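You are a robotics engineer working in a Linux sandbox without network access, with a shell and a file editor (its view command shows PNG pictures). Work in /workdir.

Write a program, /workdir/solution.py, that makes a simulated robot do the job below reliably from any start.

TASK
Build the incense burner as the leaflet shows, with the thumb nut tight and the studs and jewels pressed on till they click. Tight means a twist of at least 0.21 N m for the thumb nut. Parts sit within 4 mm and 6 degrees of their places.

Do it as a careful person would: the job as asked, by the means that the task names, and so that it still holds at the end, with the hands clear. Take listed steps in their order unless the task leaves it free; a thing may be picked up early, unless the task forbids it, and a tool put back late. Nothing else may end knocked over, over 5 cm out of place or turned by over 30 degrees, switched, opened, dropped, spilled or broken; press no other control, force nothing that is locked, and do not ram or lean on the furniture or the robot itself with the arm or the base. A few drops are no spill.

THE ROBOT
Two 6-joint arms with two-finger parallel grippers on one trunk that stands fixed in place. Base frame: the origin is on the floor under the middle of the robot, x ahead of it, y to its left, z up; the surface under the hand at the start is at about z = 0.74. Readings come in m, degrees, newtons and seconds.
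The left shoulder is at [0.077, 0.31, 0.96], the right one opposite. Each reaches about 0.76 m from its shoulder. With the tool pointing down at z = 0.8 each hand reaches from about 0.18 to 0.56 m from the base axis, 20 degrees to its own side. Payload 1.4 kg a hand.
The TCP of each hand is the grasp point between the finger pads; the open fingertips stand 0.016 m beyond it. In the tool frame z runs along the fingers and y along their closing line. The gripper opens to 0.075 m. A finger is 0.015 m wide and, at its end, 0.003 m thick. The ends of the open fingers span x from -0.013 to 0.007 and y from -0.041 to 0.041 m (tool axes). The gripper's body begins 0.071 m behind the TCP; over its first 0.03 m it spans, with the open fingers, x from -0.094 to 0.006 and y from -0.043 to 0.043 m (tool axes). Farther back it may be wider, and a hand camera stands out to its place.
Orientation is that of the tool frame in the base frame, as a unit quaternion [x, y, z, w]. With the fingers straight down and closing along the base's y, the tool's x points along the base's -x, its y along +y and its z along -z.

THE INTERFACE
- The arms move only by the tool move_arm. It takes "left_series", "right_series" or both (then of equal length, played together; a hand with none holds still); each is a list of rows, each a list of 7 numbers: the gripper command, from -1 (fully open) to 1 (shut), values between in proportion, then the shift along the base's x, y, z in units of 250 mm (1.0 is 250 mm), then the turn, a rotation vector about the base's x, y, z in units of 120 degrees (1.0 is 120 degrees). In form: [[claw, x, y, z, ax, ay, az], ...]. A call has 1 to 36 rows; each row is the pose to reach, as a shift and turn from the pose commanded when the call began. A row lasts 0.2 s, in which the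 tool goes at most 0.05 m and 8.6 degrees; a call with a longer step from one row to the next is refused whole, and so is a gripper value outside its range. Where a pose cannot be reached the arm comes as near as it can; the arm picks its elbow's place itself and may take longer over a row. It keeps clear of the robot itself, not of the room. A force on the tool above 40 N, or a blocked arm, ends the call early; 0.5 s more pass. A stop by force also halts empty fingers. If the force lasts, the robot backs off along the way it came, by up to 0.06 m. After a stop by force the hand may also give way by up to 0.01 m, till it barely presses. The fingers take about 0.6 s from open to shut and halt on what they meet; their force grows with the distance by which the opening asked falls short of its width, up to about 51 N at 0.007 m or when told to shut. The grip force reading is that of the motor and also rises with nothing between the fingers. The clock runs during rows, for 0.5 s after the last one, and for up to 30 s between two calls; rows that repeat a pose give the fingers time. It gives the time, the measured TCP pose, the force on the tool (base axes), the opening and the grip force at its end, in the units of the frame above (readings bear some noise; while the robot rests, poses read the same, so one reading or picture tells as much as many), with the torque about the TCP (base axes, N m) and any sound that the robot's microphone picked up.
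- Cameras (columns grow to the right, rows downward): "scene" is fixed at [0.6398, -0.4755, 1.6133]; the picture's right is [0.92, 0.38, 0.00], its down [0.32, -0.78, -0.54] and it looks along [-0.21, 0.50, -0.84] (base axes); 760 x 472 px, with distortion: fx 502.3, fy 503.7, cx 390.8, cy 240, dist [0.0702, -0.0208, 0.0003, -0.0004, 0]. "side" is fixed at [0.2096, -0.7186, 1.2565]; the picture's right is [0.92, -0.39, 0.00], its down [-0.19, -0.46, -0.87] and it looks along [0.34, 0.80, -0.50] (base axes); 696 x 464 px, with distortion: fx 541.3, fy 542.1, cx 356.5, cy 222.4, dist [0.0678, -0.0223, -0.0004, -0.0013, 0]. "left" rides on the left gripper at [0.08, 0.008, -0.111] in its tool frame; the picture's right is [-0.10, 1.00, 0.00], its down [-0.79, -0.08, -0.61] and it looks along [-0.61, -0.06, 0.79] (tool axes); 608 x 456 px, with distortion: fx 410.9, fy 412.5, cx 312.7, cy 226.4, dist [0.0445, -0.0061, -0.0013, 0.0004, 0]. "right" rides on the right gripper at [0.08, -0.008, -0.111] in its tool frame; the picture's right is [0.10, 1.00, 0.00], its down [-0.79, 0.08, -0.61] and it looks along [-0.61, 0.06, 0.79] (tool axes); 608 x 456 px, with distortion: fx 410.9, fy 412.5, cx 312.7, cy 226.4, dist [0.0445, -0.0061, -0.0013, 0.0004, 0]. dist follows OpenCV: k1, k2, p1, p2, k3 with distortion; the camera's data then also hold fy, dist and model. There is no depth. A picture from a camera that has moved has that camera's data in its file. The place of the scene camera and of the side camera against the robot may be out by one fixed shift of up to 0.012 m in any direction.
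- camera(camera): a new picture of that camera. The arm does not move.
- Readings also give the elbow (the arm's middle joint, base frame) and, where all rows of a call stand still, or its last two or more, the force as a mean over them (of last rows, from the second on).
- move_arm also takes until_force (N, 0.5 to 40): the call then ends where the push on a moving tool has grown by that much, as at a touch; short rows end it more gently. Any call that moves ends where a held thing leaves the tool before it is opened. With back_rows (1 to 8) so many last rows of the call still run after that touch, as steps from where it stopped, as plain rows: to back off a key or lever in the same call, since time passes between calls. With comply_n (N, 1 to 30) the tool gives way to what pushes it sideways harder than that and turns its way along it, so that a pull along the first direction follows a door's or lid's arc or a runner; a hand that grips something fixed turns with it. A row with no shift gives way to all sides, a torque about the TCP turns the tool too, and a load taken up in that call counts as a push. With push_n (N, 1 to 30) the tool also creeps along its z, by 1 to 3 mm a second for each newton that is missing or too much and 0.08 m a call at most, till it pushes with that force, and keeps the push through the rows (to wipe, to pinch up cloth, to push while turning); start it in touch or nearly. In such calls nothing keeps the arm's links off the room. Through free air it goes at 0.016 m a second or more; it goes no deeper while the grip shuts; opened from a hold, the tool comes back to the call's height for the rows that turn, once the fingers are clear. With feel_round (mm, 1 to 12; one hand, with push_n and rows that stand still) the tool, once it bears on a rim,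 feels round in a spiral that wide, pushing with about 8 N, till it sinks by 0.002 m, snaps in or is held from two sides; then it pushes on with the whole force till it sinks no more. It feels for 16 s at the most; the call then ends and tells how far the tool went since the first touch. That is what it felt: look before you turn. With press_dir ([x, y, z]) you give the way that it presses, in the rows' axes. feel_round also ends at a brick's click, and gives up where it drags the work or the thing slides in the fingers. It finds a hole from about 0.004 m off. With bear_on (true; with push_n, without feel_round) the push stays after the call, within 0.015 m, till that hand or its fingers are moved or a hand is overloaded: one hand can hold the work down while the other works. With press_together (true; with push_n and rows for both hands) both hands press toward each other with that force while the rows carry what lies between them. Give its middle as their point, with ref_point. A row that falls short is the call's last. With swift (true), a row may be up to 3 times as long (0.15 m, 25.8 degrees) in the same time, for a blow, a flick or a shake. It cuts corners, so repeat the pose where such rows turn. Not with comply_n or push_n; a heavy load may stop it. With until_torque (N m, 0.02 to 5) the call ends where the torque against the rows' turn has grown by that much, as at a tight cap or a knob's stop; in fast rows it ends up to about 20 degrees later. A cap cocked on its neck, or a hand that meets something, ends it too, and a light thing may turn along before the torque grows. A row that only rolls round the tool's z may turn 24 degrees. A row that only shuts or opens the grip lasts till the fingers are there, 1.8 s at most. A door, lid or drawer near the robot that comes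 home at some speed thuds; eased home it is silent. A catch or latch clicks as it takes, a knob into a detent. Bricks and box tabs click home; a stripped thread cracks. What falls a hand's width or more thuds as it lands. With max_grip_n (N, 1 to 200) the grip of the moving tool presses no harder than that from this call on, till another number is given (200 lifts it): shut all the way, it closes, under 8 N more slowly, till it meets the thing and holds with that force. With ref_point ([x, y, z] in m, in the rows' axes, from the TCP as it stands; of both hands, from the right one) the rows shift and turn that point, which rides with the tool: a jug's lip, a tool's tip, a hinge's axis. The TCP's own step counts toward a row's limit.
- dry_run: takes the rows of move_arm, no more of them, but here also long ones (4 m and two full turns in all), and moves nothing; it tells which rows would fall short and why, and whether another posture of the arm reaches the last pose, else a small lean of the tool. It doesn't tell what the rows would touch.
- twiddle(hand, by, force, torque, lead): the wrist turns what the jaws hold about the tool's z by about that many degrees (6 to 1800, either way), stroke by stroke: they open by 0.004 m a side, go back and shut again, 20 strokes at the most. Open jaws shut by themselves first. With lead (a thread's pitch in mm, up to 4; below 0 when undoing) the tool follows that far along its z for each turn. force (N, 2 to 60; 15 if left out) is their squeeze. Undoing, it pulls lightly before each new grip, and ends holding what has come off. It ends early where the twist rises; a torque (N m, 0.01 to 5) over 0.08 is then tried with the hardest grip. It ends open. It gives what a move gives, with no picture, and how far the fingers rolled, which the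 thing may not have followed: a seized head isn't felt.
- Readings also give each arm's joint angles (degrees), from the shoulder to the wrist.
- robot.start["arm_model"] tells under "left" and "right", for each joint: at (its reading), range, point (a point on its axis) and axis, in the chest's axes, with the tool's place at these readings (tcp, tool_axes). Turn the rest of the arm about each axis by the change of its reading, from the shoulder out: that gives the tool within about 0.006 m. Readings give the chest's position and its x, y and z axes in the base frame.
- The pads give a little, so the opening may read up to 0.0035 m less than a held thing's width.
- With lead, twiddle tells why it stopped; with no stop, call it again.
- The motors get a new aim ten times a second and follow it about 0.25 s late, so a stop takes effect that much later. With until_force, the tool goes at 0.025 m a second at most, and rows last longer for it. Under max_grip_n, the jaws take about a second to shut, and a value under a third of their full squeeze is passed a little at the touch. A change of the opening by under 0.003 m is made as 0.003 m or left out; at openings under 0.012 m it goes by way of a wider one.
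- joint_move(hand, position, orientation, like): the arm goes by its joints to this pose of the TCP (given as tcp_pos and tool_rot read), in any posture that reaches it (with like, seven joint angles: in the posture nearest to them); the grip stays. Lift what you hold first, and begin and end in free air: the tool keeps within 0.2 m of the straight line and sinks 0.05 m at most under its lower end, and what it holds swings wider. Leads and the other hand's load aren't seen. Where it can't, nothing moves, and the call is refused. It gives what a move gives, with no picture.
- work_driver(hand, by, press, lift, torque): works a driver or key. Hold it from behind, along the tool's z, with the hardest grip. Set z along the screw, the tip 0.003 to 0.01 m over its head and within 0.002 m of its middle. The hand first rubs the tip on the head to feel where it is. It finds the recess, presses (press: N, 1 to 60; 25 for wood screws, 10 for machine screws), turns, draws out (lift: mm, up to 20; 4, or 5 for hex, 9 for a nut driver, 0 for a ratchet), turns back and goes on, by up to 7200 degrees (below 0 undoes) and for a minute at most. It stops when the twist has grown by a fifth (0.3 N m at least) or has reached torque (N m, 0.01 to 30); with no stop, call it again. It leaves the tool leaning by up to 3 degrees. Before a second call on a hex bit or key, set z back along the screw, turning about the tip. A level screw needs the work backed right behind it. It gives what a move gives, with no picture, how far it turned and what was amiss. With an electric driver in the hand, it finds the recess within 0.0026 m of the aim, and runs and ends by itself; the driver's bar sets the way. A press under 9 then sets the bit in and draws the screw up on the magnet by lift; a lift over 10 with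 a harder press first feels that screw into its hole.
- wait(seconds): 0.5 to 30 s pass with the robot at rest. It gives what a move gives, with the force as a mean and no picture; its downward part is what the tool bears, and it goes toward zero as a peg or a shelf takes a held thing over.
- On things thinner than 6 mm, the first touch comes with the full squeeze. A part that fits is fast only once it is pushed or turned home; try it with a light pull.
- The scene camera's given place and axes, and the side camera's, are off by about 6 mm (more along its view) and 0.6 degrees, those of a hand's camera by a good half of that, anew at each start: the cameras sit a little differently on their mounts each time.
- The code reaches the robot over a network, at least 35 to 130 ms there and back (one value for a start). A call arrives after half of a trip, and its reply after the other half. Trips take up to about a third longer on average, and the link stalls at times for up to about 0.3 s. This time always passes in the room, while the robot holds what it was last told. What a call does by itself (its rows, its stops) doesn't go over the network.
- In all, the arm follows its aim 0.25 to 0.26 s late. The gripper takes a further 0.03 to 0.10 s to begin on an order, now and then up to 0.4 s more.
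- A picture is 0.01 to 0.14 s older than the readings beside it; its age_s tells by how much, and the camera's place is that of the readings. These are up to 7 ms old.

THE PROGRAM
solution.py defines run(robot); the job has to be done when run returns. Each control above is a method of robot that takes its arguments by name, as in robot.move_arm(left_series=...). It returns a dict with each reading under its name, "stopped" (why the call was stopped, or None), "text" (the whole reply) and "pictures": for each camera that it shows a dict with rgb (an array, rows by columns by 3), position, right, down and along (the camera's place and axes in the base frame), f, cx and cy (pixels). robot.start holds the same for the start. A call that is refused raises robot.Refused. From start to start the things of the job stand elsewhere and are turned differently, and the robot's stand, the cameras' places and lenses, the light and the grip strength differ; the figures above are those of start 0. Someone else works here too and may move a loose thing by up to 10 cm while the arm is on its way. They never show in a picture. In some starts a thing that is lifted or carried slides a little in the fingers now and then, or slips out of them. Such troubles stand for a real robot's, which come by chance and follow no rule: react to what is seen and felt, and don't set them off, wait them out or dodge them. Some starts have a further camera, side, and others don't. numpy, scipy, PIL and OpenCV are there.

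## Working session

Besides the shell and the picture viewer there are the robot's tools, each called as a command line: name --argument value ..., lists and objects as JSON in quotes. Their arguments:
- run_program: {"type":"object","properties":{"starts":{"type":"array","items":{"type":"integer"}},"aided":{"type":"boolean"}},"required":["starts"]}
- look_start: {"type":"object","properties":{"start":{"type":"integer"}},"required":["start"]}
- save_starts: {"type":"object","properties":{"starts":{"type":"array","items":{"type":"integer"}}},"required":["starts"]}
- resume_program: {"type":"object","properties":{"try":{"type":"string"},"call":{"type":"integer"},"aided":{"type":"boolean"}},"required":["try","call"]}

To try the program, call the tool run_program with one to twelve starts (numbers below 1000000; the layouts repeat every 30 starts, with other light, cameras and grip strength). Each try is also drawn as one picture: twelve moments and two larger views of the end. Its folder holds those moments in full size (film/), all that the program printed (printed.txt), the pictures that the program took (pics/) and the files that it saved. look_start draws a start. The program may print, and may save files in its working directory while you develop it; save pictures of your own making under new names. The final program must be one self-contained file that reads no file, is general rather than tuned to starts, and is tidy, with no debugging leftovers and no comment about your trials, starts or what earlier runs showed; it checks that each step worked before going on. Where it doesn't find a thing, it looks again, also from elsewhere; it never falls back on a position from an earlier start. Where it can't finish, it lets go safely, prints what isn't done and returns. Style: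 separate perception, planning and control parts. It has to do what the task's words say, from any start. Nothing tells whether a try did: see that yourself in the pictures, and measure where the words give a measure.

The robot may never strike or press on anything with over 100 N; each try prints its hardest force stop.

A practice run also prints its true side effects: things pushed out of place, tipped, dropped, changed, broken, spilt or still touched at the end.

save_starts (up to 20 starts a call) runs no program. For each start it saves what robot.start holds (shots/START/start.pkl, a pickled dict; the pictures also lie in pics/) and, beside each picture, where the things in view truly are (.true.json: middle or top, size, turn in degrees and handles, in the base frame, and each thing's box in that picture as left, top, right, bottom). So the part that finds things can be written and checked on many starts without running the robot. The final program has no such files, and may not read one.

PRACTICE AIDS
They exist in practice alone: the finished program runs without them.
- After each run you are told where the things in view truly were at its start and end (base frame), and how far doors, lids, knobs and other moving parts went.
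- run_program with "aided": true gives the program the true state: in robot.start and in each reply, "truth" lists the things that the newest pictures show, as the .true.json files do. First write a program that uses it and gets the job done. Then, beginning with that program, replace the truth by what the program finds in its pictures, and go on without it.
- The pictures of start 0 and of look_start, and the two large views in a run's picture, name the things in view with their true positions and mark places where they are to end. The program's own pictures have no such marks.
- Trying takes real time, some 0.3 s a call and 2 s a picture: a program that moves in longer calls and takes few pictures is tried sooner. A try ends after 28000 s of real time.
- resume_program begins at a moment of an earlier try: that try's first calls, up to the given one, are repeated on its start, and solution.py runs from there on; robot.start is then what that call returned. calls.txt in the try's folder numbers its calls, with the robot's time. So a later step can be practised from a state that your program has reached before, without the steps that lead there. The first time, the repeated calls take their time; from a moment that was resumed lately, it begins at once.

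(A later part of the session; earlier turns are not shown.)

View /workdir/dev/v.png

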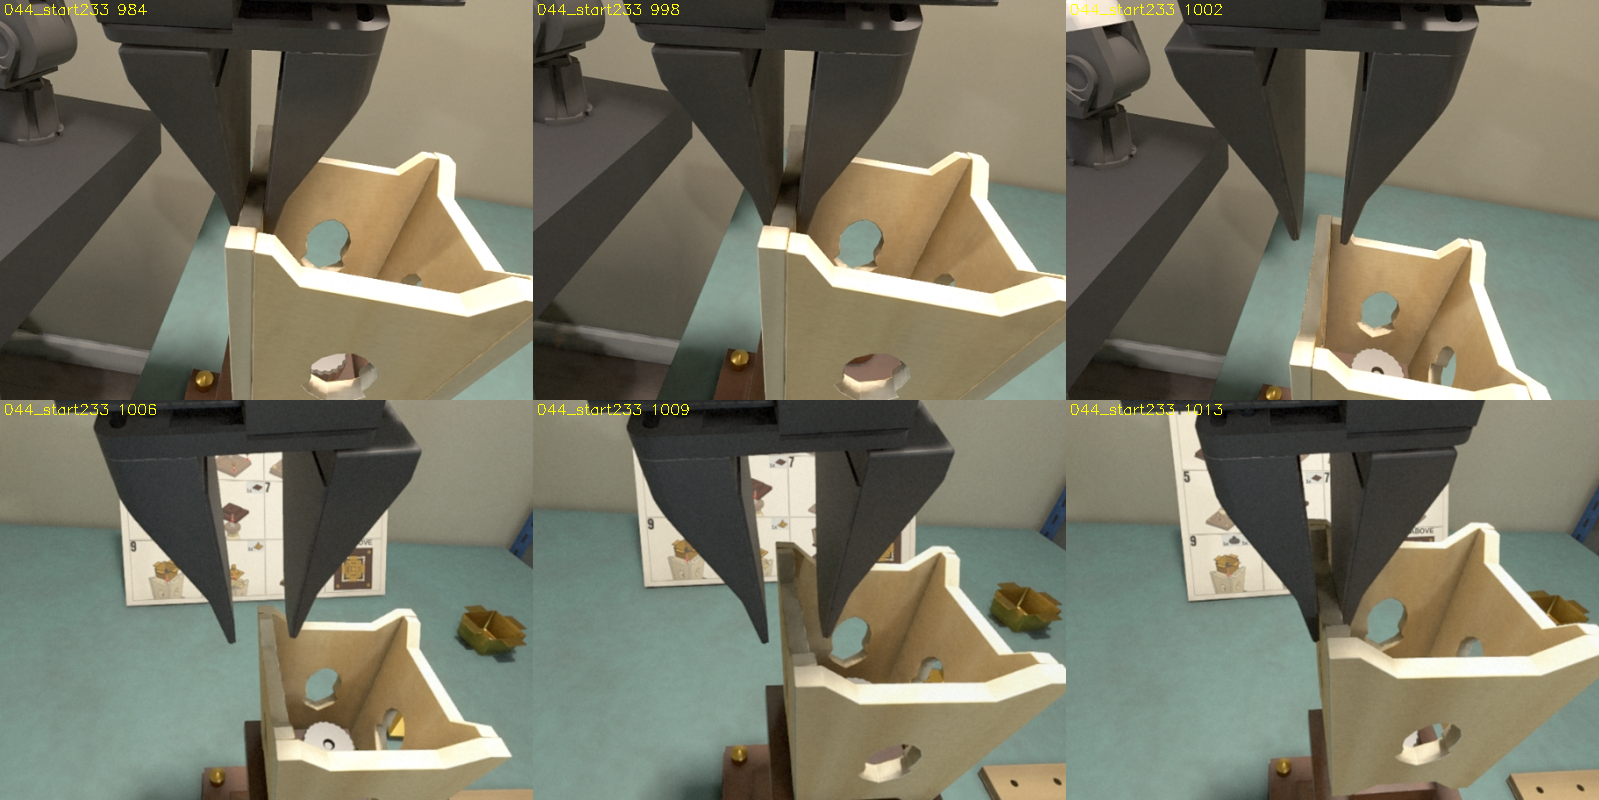

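```bash
cd /workdir; sed -n 125,330p src/l_skills.py; cat src/m_fitting.py
```

```text
    def inspect(self, side, thing):
        """Makes sure that a part which was let go on the work is there, if need be from other sides."""
        for attempt in range(3):
            if side is not None and self.world.track(self.confirm_foot(side), thing):
                return
            self.planner.unrest += attempt
            side = self.view(thing.middle) if attempt < 2 else None
        self.world.fallen.add(thing.name)
        self.lose(thing)
        raise Setback(f'the {thing.name} is not on its seat')

    def look(self, side, *things):
        picture = self.arms.picture(side)
        return [self.world.track(picture, thing) for thing in things]

    def lose(self, thing):
        self.lost_at = np.append(thing.middle[:2], TABLE_Z)
        self.world.lay(thing, thing.pose, 5, 5)
        if thing is self.world.foot:
            self.foot_astray = True
        else:
            self.world.last_seen[thing.name] = thing
            for each in self.world.riders(thing):
                self.world.forget(each)

    def has_slipped(self, side):
        gap = self.loads[side].gap
        return abs(self.world.hands[side].gap - gap) > min(0.6 * gap, 5 * MM)

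    def book_slip(self, side):
        thing = self.loads.pop(side).thing
        self.world.fallen.add(thing.name)
        self.lose(thing)

    def find_foot(self):
        """Looks for the foot from above with each hand in turn, and with the fixed cameras."""
        world = self.world
        for side, turn in itertools.product(SIDES, (0, 25, -25)):
            self.park(OTHER[side])
            if side not in self.loads:
                self.arms.gap_asked[side] = 5 * MM if turn else FULL_GAP
            toward = np.clip(heading(world.foot.middle - arm_base(side)), -50, 50)
            self.go(side, PARKED + [toward, 0, 0, 0, 0, turn])
            if any(world.find_foot(self.arms.picture(name)) for name in [side] + world.fixed_cameras()):
                self.foot_astray = False
                return
        raise Setback('the foot is not to be seen')

    def confirm_foot(self, side):
        """Makes sure that the foot is where it should be, as far as this hand's camera or a fixed one can tell."""
        world, picture = self.world, self.arms.picture(side)
        if world.track_foot(picture):
            return picture
        overviews = [self.arms.picture(name) for name in world.fixed_cameras()]
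        telling = list(filter(world.track_foot, overviews))
        if side in self.loads and self.loads[side].thing.shape.size > 50 * MM:
            for overview in telling:
                world.track(overview, self.loads[side].thing)
        if telling:
            return picture
        if not any(map(world.find_foot, overviews)):
            glimpse = world.fit(picture, world.foot)
            if glimpse is None or glimpse.count < 40:
                return picture
            self.foot_astray = True
        raise Setback('the foot is not where it was')

    def confirm(self, side, thing):
        """Makes sure that a thing is where it should be; if not, books what the picture shows instead."""
        world = self.world
        if thing is world.foot:
            return self.confirm_foot(side)
        picture = self.arms.picture(side)
        if world.is_loose(thing):
            world.track(picture, world.foot)
        if world.track(picture, thing):
            return picture
        if world.is_loose(thing):
            self.lose(thing)
            world.detect(picture)
        raise Setback(f'the {thing.name} is not where it was')

    def close_on(self, side, thing, grasp, lift):
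        """Brings the open fingers round a thing and shuts them; if the gap is wrong, once more higher or lower."""
        world, arms, hand, away = self.world, self.arms, self.world.hands[side], unit(lift)
        loose = world.is_loose(thing)
        arms.set_gap(side, grasp.opened(14 * MM))
        self.come_to(side, thing.pose @ grasp.tool, lift, arms.gap_asked[side])
        picture = self.confirm(side, thing)
        if loose and world.lies_otherwise(picture, thing):
            raise Setback(f'the {thing.name} lies another way round')
        if loose and not self.planner.can_take(thing, side, grasp):
            raise Setback(f'the {thing.name} cannot be taken as planned')
        arms.settle(side, moved(thing.pose @ grasp.tool, lift), away, 4 * MM, 10 * MM)
        arms.nudge(side, moved(thing.pose @ grasp.tool, away * 10 * MM))
        self.confirm(side, thing)
        arms.settle(side, moved(thing.pose @ grasp.tool, away * 10 * MM), away, 3 * MM, 8 * MM)
        for _ in range(2):
            arms.settle(side, thing.pose @ grasp.tool, away, 1.8 * MM, 1 * MM)
            if norm((thing.pose @ grasp.tool - hand.pose)[:3, 3]) > 5 * MM:
                break
            arms.set_gap(side, FULL_GAP if grasp.inside else 0.0)
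            excess = hand.gap - grasp.width
            if abs(excess) < 4 * MM and hand.gap > 1.2 * MM:
                return
            if not loose or grasp.inside:
                break
            self.open_up(side)
            thing.local = moved(thing.local, UP * math.copysign(2.5 * MM, excess))
        if loose:
            world.lay(thing, thing.pose, 4, 20)
        self.foot_astray |= thing is world.foot
        raise Setback(f'the {thing.name} is not in the fingers')

    def take(self, side, thing, grasp, lift):
        hand = self.world.hands[side]
        self.close_on(side, thing, grasp, lift)
        self.world.seize(thing, hand, grasp.tool)
        self.loads[side] = Load(thing, grasp, hand.gap)

    def pick(self, side, thing, grasp):
        self.park(OTHER[side])
        self.take(side, thing, grasp, along_pads(thing.pose @ grasp.tool, UP) * pick_rise(thing))
        self.look(side, thing)
        way_out, down = self.ways_out[side], self.world.hands[side].pose
        self.back_off(side)
        if not self.world.holds(self.arms.picture(side), thing):
            self.ways_out[side] = way_out
            self.book_slip(side)
            self.arms.nudge(side, down)
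            raise Setback(f'the {thing.name} has not come along')

    def press(self, side, thing, seat):
        """Presses a part ever harder until it clicks, and then opens the fingers while they still bear on it."""
        arms = self.arms
        with contextlib.suppress(Setback):
            for force in np.linspace(14, seat.force, 5):
                if thing not in self.world.clicked:
                    arms.bear(side, seat.push(force), moved(arms.aim[side], -seat.away * MM))
        self.world.touched(side)
        arms.bear(side, seat.push(4))
        if thing in self.world.clicked:
            self.open_up(side)

    def open_up(self, side):
        self.arms.set_gap(side, self.ways_out[side][2])

    def let_go(self, side, onto):
        self.world.belief.attach(self.loads.pop(side).thing, onto)

    def pass_over(self, side, meeting):
        load, taker = self.loads[side], OTHER[side]
        thing = load.thing
        self.go_to(side, meeting.giving)
        self.look(side, thing)
        load.tries += 1
        away = thing.pose[:3, :3] @ load.planned.away
        clear = self.arms.joints_for(side, moved(self.world.hands[side].pose, away * HOVER))
        self.take(taker, thing, meeting.grasp, thing.pose[:3, :3] @ meeting.grasp.away * HOVER)
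        self.ways_out[side] = away, clear, load.planned.opened(6 * MM)
        del self.loads[side], self.ways_out[taker]
        self.back_off(side)
        self.look(taker, thing)
        self.park(side)

    def lay_down(self, side, setting):
        load = self.loads[side]
        self.park(OTHER[side])
        self.come_to(side, setting.tool, setting.lift, load.grasp.opened(10 * MM))
        goal = setting.tool @ load.thing.local
        for height in (4 * MM, -3 * MM, -3 * MM):
            if (load.thing.pose - goal)[2, 3] > 1.5 * MM:
                self.look(side, load.thing)
                self.arms.glide(side, self.arms.aim_for(side, moved(goal @ load.grasp.tool, UP * height)), 4)
        if (load.thing.pose - goal)[2, 3] > (4 + 2 * load.stalls) * MM:
            load.stalls += 1
            raise Setback(f'the {load.thing.name} does not get down to the table')
        self.let_go(side, None)
        self.world.lay(load.thing, load.thing.pose, 3, 3)
        self.back_off(side)
        self.confirm(side, load.thing)

    def recover(self):
        """After a setback: books what has slipped out of the fingers, and brings the hands into free air."""
        for side, load in list(self.loads.items()):
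            if load.thing in self.world.clicked:
                self.let_go(side, self.world.foot)
            elif self.has_slipped(side):
                self.book_slip(side)
        for side in list(self.ways_out):
            self.back_off(side)
        if self.foot_astray:
            self.find_foot()


# =============================================================================
# Control: fitting a part on its seat
# =============================================================================


class Fitting:
    """Sets a held part on its seat: aims by eye, feels for the way in, and lowers it."""

    ATTEMPTS = 7
    TRIES_PER_GRIP = 1
    AIM = 0.6 * MM
    rest_height = 0.0

    def __init__(self, skills, side, seat, setting):
        self.skills, self.side, self.seat, self.setting = skills, side, seat, setting
        self.world, self.arms = skills.world, skills.arms
        self.load = skills.loads[side]
        self.thing = self.load.thing

    def tool_at(self, height, beside=(0, 0)):
        return self.seat.pose @ shift(*beside, height) @ self.setting.spin @ self.load.grasp.tool

    @property
    def height(self):
        return self.seat.error(self.thing)[2]

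    def look(self):
        return self.world.track(self.skills.confirm_foot(self.side), self.thing)

    def hover(self, above_gate, tolerance, beside=(0, 0)):
        self.arms.settle(self.side, self.tool_at(self.seat.gate + above_gate, beside), self.seat.away, tolerance, 1.8 * MM)

    def sink(self, depth):
        self.arms.glide(self.side, moved(self.arms.aim[self.side], -self.seat.away * depth), 4)
        self.world.touched(self.side)

    def touch_down(self):
        self.sink(9 * MM)

    def bear_down(self):
        self.sink(9 * MM)

    def lift_off(self):
        self.sink(-18 * MM)

    def rub(self, width, rows=24):
        """Swings the aim across the seat's axis, ever wider and in ever new directions."""
        aim, first = self.arms.aim[self.side], self.skills.planner.random.uniform(0, 360)
        swings = [(self.seat.pose @ turn_z(first + 17 * row))[:3, 0] * width * (0.4 + 0.6 * row / rows)
                  * math.sin(row * math.pi / 2) for row in range(1, rows + 1)]
        self.arms.send(self.side, [moved(aim, swing) for swing in swings])

    def bears_on_gate(self):
        """Books that the part rests beside its way in, which tells how deep it lies in the fingers."""
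        self.world.doubt_hold(self.thing)
        self.world.rests_at(self.thing, self.seat.base, self.seat.local @ shift(z=self.seat.gate))

    def is_in(self):
        return self.height < self.seat.gate - min(5 * MM, 0.3 * self.seat.gate)

    def enter(self):
        """Tries where the way in is seen, and then round about that place."""
        for attempt in range(self.ATTEMPTS):
            self.hover(5 * MM, 2.5 * MM)
            self.look()
            self.hover(3 * MM, self.AIM, turn_z(144 * attempt)[:2, 0] * 1.3 * MM * (attempt > 1))
            self.touch_down()
            if not self.is_in():
                self.rub((4 + attempt % 3) * MM)
            self.bear_down()
            self.look()
            if self.is_in():
                return
            self.bears_on_gate()
            self.lift_off()
        raise Setback(f'the {self.thing.name} does not find its way in')

    def drive_home(self):
        if self.height > 12 * MM:
            self.arms.nudge(self.side, self.tool_at(6 * MM))
            self.world.touched(self.side)
            self.look()
        for attempt in range(4):
            if self.height > 0.8 * MM:
                self.arms.nudge(self.side, self.tool_at(-3 * MM))
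                self.world.touched(self.side)
                self.look()
            if self.height < (2.5 + attempt) * MM:
                return
            self.rub(4 * MM, 12)
        raise Setback(f'the {self.thing.name} does not go down')

    def book_rest(self):
        """Takes the part to have dropped square onto its seat from where it was let go."""
        seat, thing = self.seat, self.thing
        error = seat.error(thing)
        x, y = np.clip(error[:2], -seat.play, seat.play)
        rest = thing.shape.alike(seat.local @ shift(x, y, self.rest_height) @ turn_z(math.degrees(error[5])), thing.local)
        across = min(0.7 * seat.play / MM, 2.2)
        sigmas = spread([across, across, 0.4 + 0.25 * self.rest_height / MM], [0.4, 0.4, 2.5])
        self.world.belief.reset(thing, seat.base, rest, np.diag(sigmas ** 2))

    def run(self):
        self.skills.park(OTHER[self.side])
        self.skills.come_to(self.side, self.setting.tool, self.setting.lift, self.load.grasp.opened(8 * MM))
        self.look()
        self.load.tries += 1
        self.enter()
        self.drive_home()
        self.skills.let_go(self.side, self.seat.base)
        self.book_rest()
        self.world.touched(self.side)
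        self.skills.back_off(self.side)
        self.skills.inspect(self.side, self.thing)


class Placing(Fitting):
    """For parts that lie loose in their seats: centres them by eye just over it, and lets go without pressing."""

    def enter(self):
        self.hover(5 * MM, 2 * MM)
        self.look()

    def drive_home(self):
        for _ in range(3):
            self.arms.settle(self.side, self.tool_at(2 * MM), UP, self.AIM, 1.2 * MM)
            self.look()
            if self.height < 4 * MM and norm(self.seat.error(self.thing)[:2]) < 1.2 * MM:
                self.skills.open_up(self.side)
                return
        self.world.touched(self.side)
        raise Setback(f'the {self.thing.name} does not get to the middle of its seat')


class FineFitting(Fitting):
    """For small parts, which are brought down with a measured push."""

    LEAST_DEPTH = 1.7 * MM

    @property
    def aside(self):
        return norm(self.seat.error(self.thing)[:2])

    def bear(self, force, rise=0.0):
        self.arms.bear(self.side, self.seat.push(force), moved(self.arms.aim[self.side], self.seat.away * rise))
        self.world.touched(self.side)

    def touch_down(self):
        self.sink(8 * MM)
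        self.bear(3, 4 * MM)

    def bear_down(self):
        self.bear(7, -2 * MM)

    def lift_off(self):
        self.bear(0)
        self.sink(-9 * MM)

    def is_in(self):
        return -3 * MM < self.height < self.seat.gate - self.LEAST_DEPTH and self.aside < 5.5 * MM

    def bears_on_gate(self):
        if self.aside < 8.5 * MM and abs(self.height - self.seat.gate) < 5 * MM:
            super().bears_on_gate()

    def feel_depth(self):
        """Touches down beside the way in, to learn how deep the part lies in the fingers."""
        self.hover(3 * MM, 1.2 * MM, (0, -5.5 * MM))
        self.touch_down()
        self.look()
        if abs(self.height - self.seat.gate) > 5 * MM:
            raise Setback(f'the {self.thing.name} has shifted in the fingers')
        self.bears_on_gate()
        self.lift_off()


class PressFitting(FineFitting):
    """Presses a part on till it clicks."""

    def is_in(self):
        return self.thing in self.world.clicked or super().is_in()

    def drive_home(self):
        """A part that has not clicked, or has slipped out of the fingers, may still stand part way on."""
        entered = self.height
        self.skills.press(self.side, self.thing, self.seat)
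        if self.thing in self.world.clicked:
            return
        if self.skills.has_slipped(self.side):
            self.rest_height = max(0.0, entered)
        elif self.look() and self.is_in() and self.aside < 2.5 * MM:
            self.rest_height = max(0.0, self.height)
        else:
            raise Setback(f'the {self.thing.name} has missed its seat')


class JewelFitting(PressFitting):
    """A jewel's bore drops well over its peg; one that is only a little lower hangs on the peg's edge."""

    LEAST_DEPTH = 3.1 * MM


class StudFitting(PressFitting):
    """A stud has come through two hands, so its place in the fingers is less sure, and a new grip is dear."""

    TRIES_PER_GRIP = 3

    def enter(self):
        self.feel_depth()
        super().enter()


class ScrewFitting(FineFitting):
    """Sets the thumb nut on the rod and turns it until the thread has it."""

    LEAST_DEPTH = 3.7 * MM
    rest_height = 5.5 * MM

    def enter(self):
        self.arms.turn(self.side, self.seat.pose, Tightening.HALF_STROKE)
        self.setting.spin = SHAPES['nut'].alike(np.eye(4), inverse(self.seat.pose) @ self.thing.pose)
        self.look()
        self.feel_depth()
        super().enter()

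    def drive_home(self):
        with contextlib.suppress(Setback):
            self.arms.turn(self.side, self.seat.pose, -2 * Tightening.HALF_STROKE)
        self.bear(0)


class Reworking:
    """Takes hold of a part that sits on the work already."""

    def __init__(self, skills, thing, seat):
        self.skills, self.world, self.arms, self.thing, self.seat = skills, skills.world, skills.arms, thing, seat
        planner = skills.planner
        self.station = cheapest(
            planner.station(planner.obstacles(side, [thing]), seat, grasp, 10 * MM).then(grasp.cost, side=side, grasp=grasp)
            for side in SIDES for grasp in GRASPS[thing.name] if grasp.seats)
        if not self.station:
            raise Setback(f'no hand reaches the {thing.name}')
        self.side, self.grasp = self.station.side, self.station.grasp
        self.hand = self.world.hands[self.side]
        skills.park(OTHER[self.side])

    @property
    def hold(self):
        spin = self.thing.shape.alike(np.eye(4), inverse(self.thing.pose) @ self.seat.pose @ self.station.spin)
        return self.side, self.thing, self.grasp.spun(spin), self.station.lift


class Lifting(Reworking):
    """Takes a part that sits amiss off its seat again."""

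    def run(self):
        self.skills.take(*self.hold)
        self.skills.back_off(self.side)


class Pressing(Reworking):
    """Presses home a stud or a jewel that has not clicked, or has come undone again."""

    def run(self):
        skills, sinking = self.skills, np.append(self.seat.local[:3, 2] * self.seat.error(self.thing)[2], np.zeros(3))
        skills.inspect(self.side, self.thing)
        skills.park(OTHER[self.side])
        skills.close_on(*self.hold)
        skills.press(self.side, self.thing, self.seat)
        self.world.belief.loosen(self.thing, np.outer(sinking, sinking) / 4)
        skills.back_off(self.side)


class Twisting(Reworking):
    """Turns a part that sits on the rod, bearing on it so that the foot does not turn along."""

    def bear(self, force):
        self.arms.bear(self.side, self.seat.push(force))

    def turn(self, angle, **options):
        self.arms.turn(self.side, self.seat.pose, angle, **options)

    def look(self):
        self.world.touched(self.side)
        for thing in self.world.landmarks():
            self.world.belief.loosen(thing, sliding(0, 2.5))
        return self.skills.confirm_foot(self.side)


class Tightening(Twisting):
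    """Runs the thumb nut down stroke by stroke, and tightens it."""

    HALF_STROKE = 90
    STROKES = 22
    TOUCHING_TWIST, FINAL_TWIST = 0.12, 0.44
    LIGHT_PUSH = 6.0

    @property
    def twist(self):
        return self.arms.reply[f'{self.side}_wrist_torque'][2]

    def grip(self):
        """Winds the open hand back and takes hold of the nut."""
        nut = self.thing
        self.turn(self.HALF_STROKE + self.hand.joints[5])
        self.world.belief.loosen(nut, np.diag(spread([0, 0, 0.6], 0) ** 2))
        self.world.track(self.look(), nut)
        upright = self.seat.pose @ shift(z=self.seat.error(nut)[2])
        tool = nut.shape.alike(upright, self.hand.pose @ inverse(self.grasp.tool)) @ self.grasp.tool
        self.arms.settle(self.side, tool, UP, 1.5 * MM, 1.8 * MM)
        self.arms.set_gap(self.side, 0.0)
        if abs(self.hand.gap - self.grasp.width) > 4 * MM:
            raise Setback('the nut is not in the fingers')

    def quick_stroke(self):
        """Tells whether the nut has met the washer."""
        self.bear(self.LIGHT_PUSH)
        try:
            self.turn(-2 * self.HALF_STROKE, until_torque=self.TOUCHING_TWIST)
        except Setback:
            return True
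        self.bear(0)
        return False

    def firm_stroke(self):
        """Turns on in small steps; tells whether the twist has come up to the final one."""
        self.bear(self.seat.force)
        turned = 0.0
        while self.twist < self.FINAL_TWIST and turned < 2 * self.HALF_STROKE:
            step = 3.5 if self.twist > 0.18 else 6.5
            self.turn(-step)
            turned += step
        tight = self.twist >= self.FINAL_TWIST
        self.turn(5)
        self.bear(0)
        return tight

    def run(self):
        arms, side, opened = self.arms, self.side, self.grasp.opened(12 * MM)
        arms.gap_asked[side] = opened
        self.skills.come_to(side, self.station.tool, self.station.lift, opened)
        stages = [self.quick_stroke, self.firm_stroke]
        for _ in range(self.STROKES):
            self.grip()
            if stages[0]():
                del stages[0]
            arms.set_gap(side, opened)
            if not stages:
                self.look()
                self.skills.back_off(side)
                self.look()
                return
        raise Setback('the nut does not get tight')


class Squaring(Twisting):
    """Turns the capital, which the nut drags round within its play, back into line with the foot."""

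    NEAR_ENOUGH = 1.5

    @property
    def askew(self):
        return math.degrees(self.seat.error(self.thing)[5])

    def run(self):
        self.look()
        self.skills.close_on(*self.hold)
        self.bear(self.seat.force)
        self.look()
        step = 0.0
        for _ in range(8):
            if abs(self.askew) > self.NEAR_ENOUGH:
                step = -math.copysign(3, self.askew)
                self.turn(step)
                self.look()
        self.turn(-step)
        self.bear(0)
        self.skills.back_off(self.side)
        self.look()
```

```bash
cd /workdir; tail -3 runs/044_start239/calls.txt; L=$(awk '$1>1000 && /camera/{print $1}' runs/044_start239/calls.txt | awk 'NR<=60' | paste -sd,); H=120 python dev/v.py 10 044s239:$L
```

```text
1443 2319.1 s move_arm
1444 2319.2 s camera
1445 2323.0 s move_arm
```

View /workdir/dev/v.png

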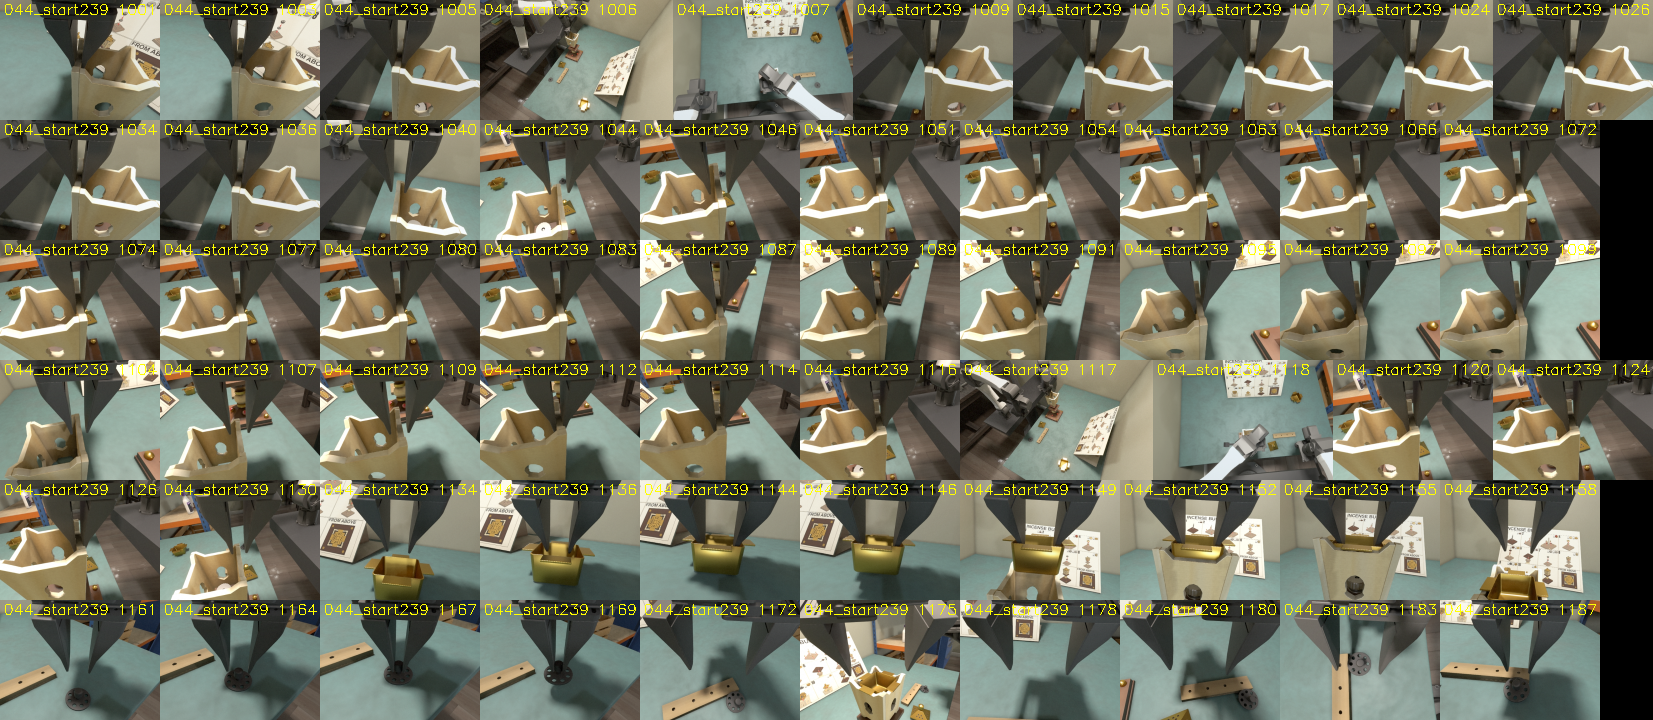

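```bash
cd /workdir; L=$(awk '$1>1182 && /camera/{print $1}' runs/044_start239/calls.txt | awk 'NR<=40' | paste -sd,); H=150 python dev/v.py 8 044s239:$L; sed -n 1,324p src/h_world.py
```

```text
def behind_balls(eye, points, balls):
    """Which points are hidden from the eye by any of the balls."""
    sight, centres = points - eye, balls[:, :3] - eye
    length = np.linalg.norm(sight, axis=1, keepdims=True)
    along = (sight / length) @ centres.T
    return (((centres ** 2).sum(1) - along ** 2 < balls[:, 3] ** 2) & (along > 0) & (along < length)).any(1)


def sliding(shift_mm, turn_deg):
    """Covariance of a thing that may slide and turn on a level support."""
    return np.diag(spread([shift_mm, shift_mm, 0], [0, 0, turn_deg]) ** 2)


class World:
    """The arms, the cameras, the things and the table, as far as the pictures have shown them."""

    CELL = 0.01
    MODEL_ERROR = np.diag(spread(0.25, 0.15) ** 2)
    SIZE_ERROR = 0.03
    JOINT_PLAY = np.diag(np.radians([0.05, 0.03, 0.03, 0.08, 0.15, 0.15]) ** 2)
    JOINT_DRIFT = np.eye(6) * math.radians(0.12) ** 2
    LEAST_MERIT = 0.45

    def __init__(self):
        self.belief = Belief()
        self.hands = {side: Hand(side) for side in SIDES}
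        for hand in self.hands.values():
            self.belief.add(hand.parent, np.diag(spread([8, 8, 3.5], 0.6) ** 2))
            self.belief.add(hand, np.diag(np.radians([0.3, 0.5, 0.5, 2.9, 1.7, 2.5]) ** 2))
        self.cameras, self.candidates, self.things = {}, [], []
        self.foot, self.fallen, self.clicked, self.last_seen = None, set(), set(), {}
        axes = [np.arange(low, high, self.CELL) for low, high in WORK_AREA.T]
        self.cells = np.stack(np.meshgrid(*axes, [TABLE_Z], indexing='ij'), -1)[:, :, 0]
        self.seen_bare = np.zeros(self.cells.shape[:2], int)

    def read_arm(self, side, joints, gap):
        hand = self.hands[side]
        travel = np.abs(joints - hand.joints).max()
        hand.gap = gap
        hand.read(joints)
        self.belief.loosen(hand, min(1.0, travel / 0.3) * self.JOINT_PLAY + min(1.0, travel / 40) * self.JOINT_DRIFT)
        self.belief.loosen(hand.parent, min(1.0, travel / 40) * np.diag(spread(0.6, 0) ** 2))

    def touched(self, side):
        """Allows for what a touch on the work does to the arm's joints, the foot and the square parts on it."""
        self.belief.loosen(self.hands[side], 6 * self.JOINT_PLAY + self.JOINT_DRIFT)
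        for thing in self.landmarks():
            play = 0.7 if thing is self.foot else 0.08 if thing.parent is self.foot else 0.3
            self.belief.loosen(thing, sliding(play, 0.7))

    def hear(self, sound):
        """Books a click, or the pop with which it comes undone, for the stud or jewel that is nearest to a hand."""
        parts = [thing for thing in self.named('stud') + self.named('jewel')
                 if thing.parent is not None and (thing in self.clicked) == (sound == 'pop')]
        parts.sort(key=lambda thing: min(norm(thing.middle - hand.pose[:3, 3]) for hand in self.hands.values()))
        self.clicked ^= set(parts[:1])

    def add_camera(self, picture, mount=None):
        if mount is None:
            frame, sigmas = Frame(None, picture.nominal), spread(8, 0.6)
        else:
            frame, sigmas = Frame(self.hands[picture.name], mount), spread(0.15, 0.03)
        self.cameras[picture.name] = self.belief.add(frame, np.diag(sigmas ** 2))

    def fixed_cameras(self):
        return sorted(set(self.cameras) - set(SIDES))

    def named(self, name):
        return [thing for thing in self.things if thing.name == name]

    def is_loose(self, thing):
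        return thing.parent is None and thing is not self.foot

    def riders(self, frame):
        return [thing for thing in self.things if thing.rides_on(frame)]

    def landmarks(self):
        """The foot, and those parts on it that show how it stands."""
        return [thing for thing in self.riders(self.foot) if thing.shape.period]

    def ghosts(self):
        """Things that were lost from sight, and may yet be where they were."""
        return [thing for name, thing in self.last_seen.items() if not self.named(name)]

    def _other_arms(self, picture):
        return np.concatenate([hand.balls() for side, hand in self.hands.items() if side != picture.name])

    def _outline_source(self, picture, shape, others):
        """A function from a pose in the camera's frame to those edges of the shape that are in sight."""
        camera, balls = self.cameras[picture.name].pose, self._other_arms(picture) + [0, 0, 0, 1.2 * MM]
        eye = camera[:3, 3]

        def outline_at(pose):
            model = shape.outline(inverse(pose)[:3, 3])
            points = apply(camera @ pose, model[0])
            seen = picture.shows(apply(pose, model[0])) & ~behind_balls(eye, points, balls)
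            lifted = points + unit(eye - points) * 1.5 * MM
            for other in others:
                near = seen & behind_balls(eye, eye + 2 * (points - eye), np.append(other.middle, other.shape.size)[None])
                if near.any():
                    to_other = inverse(other.pose)
                    seen[near] = ~other.shape.hides(apply(to_other, eye), apply(to_other, lifted[near]))
            return [column[seen] for column in model]
        return outline_at

    def fit(self, picture, thing, slack=0.0):
        """Fits a thing's outline near its expected pose; `slack` is a covariance that widens the search."""
        self.belief.loosen(thing, slack)
        expected, covariance = self.belief.expect(thing, self.cameras[picture.name])
        self.belief.loosen(thing, -slack)
        if picture.shows(apply(expected, thing.shape.cloud)).sum() < 4:
            return None
        others = [other for other in self.things if other is not thing]
        return fit_outline(picture, self._outline_source(picture, thing.shape, others), expected,
                           covariance + self.MODEL_ERROR)

    def accept(self, picture, thing, fit):
        """Takes a fit in. How large a held thing looks tells less about its distance than the grasp does."""
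        doubt = np.append(fit.pose[:3, 3], np.zeros(3)) * self.SIZE_ERROR * isinstance(thing.parent, Hand)
        soften = np.linalg.inv(np.eye(6) + fit.information @ (self.MODEL_ERROR / 4 + np.outer(doubt, doubt)))
        pose = thing.shape.alike(fit.pose, inverse(self.cameras[picture.name].pose) @ thing.pose)
        self.belief.observe(thing, self.cameras[picture.name], pose, soften @ fit.information, soften @ fit.pull)

    def _upset(self, thing):
        """How a thing might have been displaced by chance: slid in the fingers, or pushed on its support."""
        if isinstance(thing.parent, Hand):
            slide = np.append(thing.parent.pose[2, :3] * [1, 0, 1] * max(2 * MM, thing.shape.size / 14), np.zeros(3))
            return np.outer(slide, slide) + self.slack(thing, spread([1.8, 0.3, 1.8], [2, 8, 2]))
        return lying_spread(thing.shape, thing.pose, 5, 6) if thing.parent is None else None

    def track(self, picture, thing, least_count=0):
        """Updates a thing from a picture; tells whether enough of it was seen about where it should be."""
        fit, upset, slack = self.fit(picture, thing), self._upset(thing), 0.0
        merit = fit.merit if fit else 0.0
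        if merit < 0.7 and upset is not None:
            wider = self.fit(picture, thing, upset)
            if wider and wider.merit > max(merit, self.LEAST_MERIT - 0.05) + 0.09 + 3 / wider.count:
                fit, merit, slack = wider, wider.merit, upset
        seen = merit > self.LEAST_MERIT and fit.count * (merit - self.LEAST_MERIT) > least_count
        if seen:
            self.belief.loosen(thing, slack)
            self.accept(picture, thing, fit)
        return seen

    def recognise(self, picture, thing):
        """Tracks a large, well-attested part; where the search is wide, a few edges could be any part's."""
        _, covariance = self.belief.expect(thing, self.cameras[picture.name])
        wide = np.trace(covariance[:3, :3]) > (12 * MM) ** 2
        return thing.evidence > 5 and thing.shape.size > 0.03 and self.track(picture, thing, 18 * wide)

    def holds(self, picture, thing):
        """Tracks a held thing; false only where the picture plainly shows that it is not in the fingers."""
        if self.track(picture, thing):
            return True
        fit = self.fit(picture, thing, self._upset(thing))
        return fit is not None and fit.merit > 0.3

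    def track_foot(self, picture):
        """From afar, a few edges that show past an arm are not trusted."""
        return any([self.track(picture, thing, 0 if picture.name in SIDES else 12) for thing in self.landmarks()])

    def rests_at(self, thing, base, plane):
        """Takes in that a thing's origin lies in the xy plane of a pose on another thing."""
        self.belief.observe(thing, base, plane, np.pad(np.outer(plane[:3, 2], plane[:3, 2]), (0, 3)) / (0.2 * MM) ** 2)

    def table_view(self, picture):
        camera = self.cameras[picture.name].pose
        blocked = np.zeros((picture.height, picture.width), np.uint8)
        for *centre, radius in carried(inverse(camera), self._other_arms(picture)):
            if centre[2] > 0.6 * norm(centre):
                pixel = picture.project(np.array(centre))
                cv2.circle(blocked, (int(pixel[0]), int(pixel[1])), int(picture.focal[0] * radius / centre[2] + 3), 1, -1)
        return TableView(picture, camera, blocked > 0)

    def tilts(self, name):
        return USUAL_TILTS.get(name, (0,)) + (FALLEN_TILTS.get(name, ()) if name in self.fallen else ())

    def _examine(self, picture, view, shape, proposed, through):
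        """Fits a proposal's outline, that of a tilted part in its likeliest lies; gives the score and the fit."""
        camera, best = self.cameras[picture.name], (0.0, None)
        lies = view.likely_lies(shape, self.tilts(shape.name), through) if is_tilted(proposed) else [(1, proposed, through)]
        for rating, rest, ray in lies:
            trial = Thing(shape, moved(rest, view.places(shape, rest, ray)))
            self.belief.add(trial, lying_spread(shape, rest, 100, 15 if shape.size < 0.02 else 7))
            pose, covariance = self.belief.expect(trial, camera)
            self.belief.remove(trial)
            information = np.linalg.inv(covariance + self.MODEL_ERROR)
            information[:3, :3] += (np.eye(3) - np.outer(ray, ray)) / (shape.radius / 9 + 1 * MM) ** 2
            others = [other for other in self.things if norm(other.middle - trial.middle) > 0.8 * other.shape.size + 0.01]
            fit = fit_outline(picture, self._outline_source(picture, shape, others), pose, np.linalg.inv(information), 2)
            best = max(best, (view.score(shape, fit) * rating ** 2, fit), key=lambda entry: entry[0])
        return best

    def lies_otherwise(self, picture, thing):
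        """Whether a near picture shows a part lying another way round than was thought; if so, that is booked."""
        shape, tilted = thing.shape, is_tilted(thing.pose)
        if not tilted and 180 not in self.tilts(thing.name):
            return False
        view = self.table_view(picture)
        ray = unit(apply(inverse(view.camera) @ thing.pose, shape.bulk.mean(0)))
        rival = thing.pose if tilted else resting(shape, 180 * (thing.pose[2, 2] > 0), heading(thing.pose[:3, 0]))
        (score, fit), present = self._examine(picture, view, shape, rival, ray), self.fit(picture, thing)
        if not fit or not present or angle_between((view.camera @ fit.pose)[:3, 2], thing.pose[:3, 2]) < 20:
            return False
        if tilted:
            better = score > max(self.LEAST_MERIT, 1.25 * view.score(shape, present))
        else:
            better = score > 0.2 and fit.merit > max(self.LEAST_MERIT, present.merit * present.count / fit.count)
        if better:
            self.lay(thing, view.camera @ fit.pose, 10, 20)
            self.accept(picture, thing, fit)
        return better

    def _enter(self, picture, shape, score, fit):
        """Books a recognised part, as a known one if one lies there."""
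        camera = self.cameras[picture.name]
        pose, look = camera.pose @ fit.pose, picture.focal[0] * shape.radius / norm(fit.pose[:3, 3])
        for thing in self.candidates:
            if thing.shape is shape and self.is_loose(thing):
                expected, covariance = self.belief.expect(thing, camera)
                away = twist_between(expected, shape.alike(fit.pose, expected))
                if norm(away[:3]) < 3 * math.sqrt(np.trace(covariance[:3, :3])) + shape.radius + 5 * MM:
                    break
        else:
            thing = self.belief.add(Thing(shape, pose), lying_spread(shape, pose, 50, 20))
            self.candidates.append(thing)
            away, covariance = np.zeros(6), 0
        agrees = away @ np.linalg.solve(covariance + np.diag(spread(1.5, 2) ** 2), away) < 25
        if not thing.evidence or (not agrees and look > 0.7 * thing.closest_look):
            self.lay(thing, pose, 50, 20)
            agrees = True
        if agrees:
            self.accept(picture, thing, fit)
        thing.evidence += score ** 3 * min(look, 25)
        thing.closest_look = max(thing.closest_look, look)

    def lay(self, thing, pose, shift_mm, turn_deg):
        """Takes a thing to lie on the table, in the resting pose that is nearest to `pose`."""
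        shape, tilt = thing.shape, angle_between(pose[:3, 2], UP)
        tilt = min(USUAL_TILTS.get(shape.name, (0,)) + FALLEN_TILTS.get(shape.name, ()), key=lambda t: abs(t - tilt))
        rest = resting(shape, tilt, heading(pose[:3, 0] if tilt in (0, 180) else pose[:3, 2]))
        rest = shape.alike(moved(rest, apply(pose, shape.centre) * [1, 1, 0]), pose)
        self.belief.reset(thing, None, rest, lying_spread(shape, rest, shift_mm, turn_deg))

    def seize(self, thing, hand, tool):
        """Takes a thing to be held: the pads centre it and square it up. `tool` is the grasp in its frame."""
        self.belief.attach(thing, hand)
        pad = shift(*PAD)
        squared = np.array([0, 1, 0, 1, 0, 1])
        error = twist_between(pad, thing.local @ tool @ pad) * squared
        pose = pad @ inverse(twisted(pad, error)) @ thing.local
        self.belief.loosen(thing, self.slack(thing, spread([0.4, 5, 0.4], [6, 1.2, 6])))
        to_pad = lever(PAD - thing.local[:3, 3])
        self.belief.observe(thing, hand, pose, to_pad.T @ np.diag(squared / spread(0.2, 1) ** 2) @ to_pad)

    def doubt_hold(self, thing):
        """Allows for a held thing lying nearer to its hand's camera, or farther from it, than was thought."""
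        sight = np.append(unit((thing.local - self.cameras[thing.parent.side].local)[:3, 3]), np.zeros(3))
        give = self.slack(thing, spread([0.6, 0.1, 0.6], [0.5, 1.5, 0.5]))
        self.belief.loosen(thing, np.outer(sight, sight) * (2 * MM) ** 2 + give)

    @staticmethod
    def slack(thing, sigmas):
        """Covariance of a held thing that may shift and turn about the pads."""
        from_pad = lever(thing.local[:3, 3] - PAD)
        return from_pad @ np.diag(sigmas ** 2) @ from_pad.T

    def _choose_things(self):
        """Keeps the best-attested candidates that neither overlap nor exceed the kit's counts."""
        self.things = []
        for thing in sorted(self.candidates, key=lambda t: (self.is_loose(t), -t.evidence)):
            overlaps = self.is_loose(thing) and any(
                other.parent is None and norm((other.middle - thing.middle)[:2])
                < 0.7 * (min(other.shape.high[:2]) + min(thing.shape.high[:2])) for other in self.things)
            if not overlaps and len(self.named(thing.name)) < COUNTS[thing.name]:
                self.things.append(thing)

    def forget(self, thing):
        self.candidates.remove(thing)
        self.belief.remove(thing)
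        self._choose_things()

    def drop_vanished(self, view):
        """Forgets loose things in whose place the picture shows bare table."""
        for thing in list(filter(self.is_loose, self.candidates)):
            _, covariance = self.belief.expect(thing, self.cameras[view.picture.name])
            certain = np.trace(covariance[:3, :3]) < (0.7 * thing.shape.radius) ** 2
            if certain and view.bare((apply(thing.pose, thing.shape.cloud) * 3 + thing.middle) / 4).mean() > 0.9:
                self.forget(thing)

    def detect(self, picture):
        """Finds the parts that lie on the table; a kind that has fallen may lie any way up."""
        known = [thing for thing in self.things if not self.is_loose(thing) or self.recognise(picture, thing)]
        view, camera = self.table_view(picture), self.cameras[picture.name]
        unexplained = view.open.copy()
        for thing in known:
            if apply(inverse(view.camera), thing.middle)[2] > thing.shape.size:
                view.cover(thing.shape, thing.pose)
        proposals = [(shape, rest, ray) for name, shape in SHAPES.items() for tilt in self.tilts(name)
                     for rest, ray in view.proposals(shape, tilt, COUNTS[name] + 2)
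                     if sum(not self.is_loose(t) for t in self.named(name)) < COUNTS[name]]
        while proposals:
            poses = [moved(rest, view.places(shape, rest, ray)) for shape, rest, ray in proposals]
            colours = np.array([view.colour_score(p[0], pose) for p, pose in zip(proposals, poses)])
            first = np.argmax((colours > 0.35) * (colours + 4 * np.array([p[0].radius for p in proposals])))
            if colours[first] <= 0.35:
                break
            shape, _, ray = proposals[first]
            cone = 0.7 * shape.radius / norm(poses[first][:3, 3] - view.camera[:3, 3])
            rivals = [i for i, p in enumerate(proposals) if norm(p[2] - ray) < cone and colours[i] > 0.72 * colours[first]]
            (score, fit), shape = max(((self._examine(picture, view, *proposals[i]), proposals[i][0]) for i in rivals),
                                      key=lambda entry: entry[0][0])
            proposals = [p for i, p in enumerate(proposals) if i not in rivals and colours[i] > 0.2]
            if score > self.LEAST_MERIT:
                view.cover(shape, view.camera @ fit.pose)
                self._enter(picture, shape, score, fit)
                self._choose_things()
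                view.camera = camera.pose
        view.open = unexplained
        self.drop_vanished(view)

    def shows_on(self, picture, seat):
        """Whether a picture shows a part on a seat that was thought empty; if so, that is booked."""
        thing = Thing(SHAPES[seat.name], seat.local)
```

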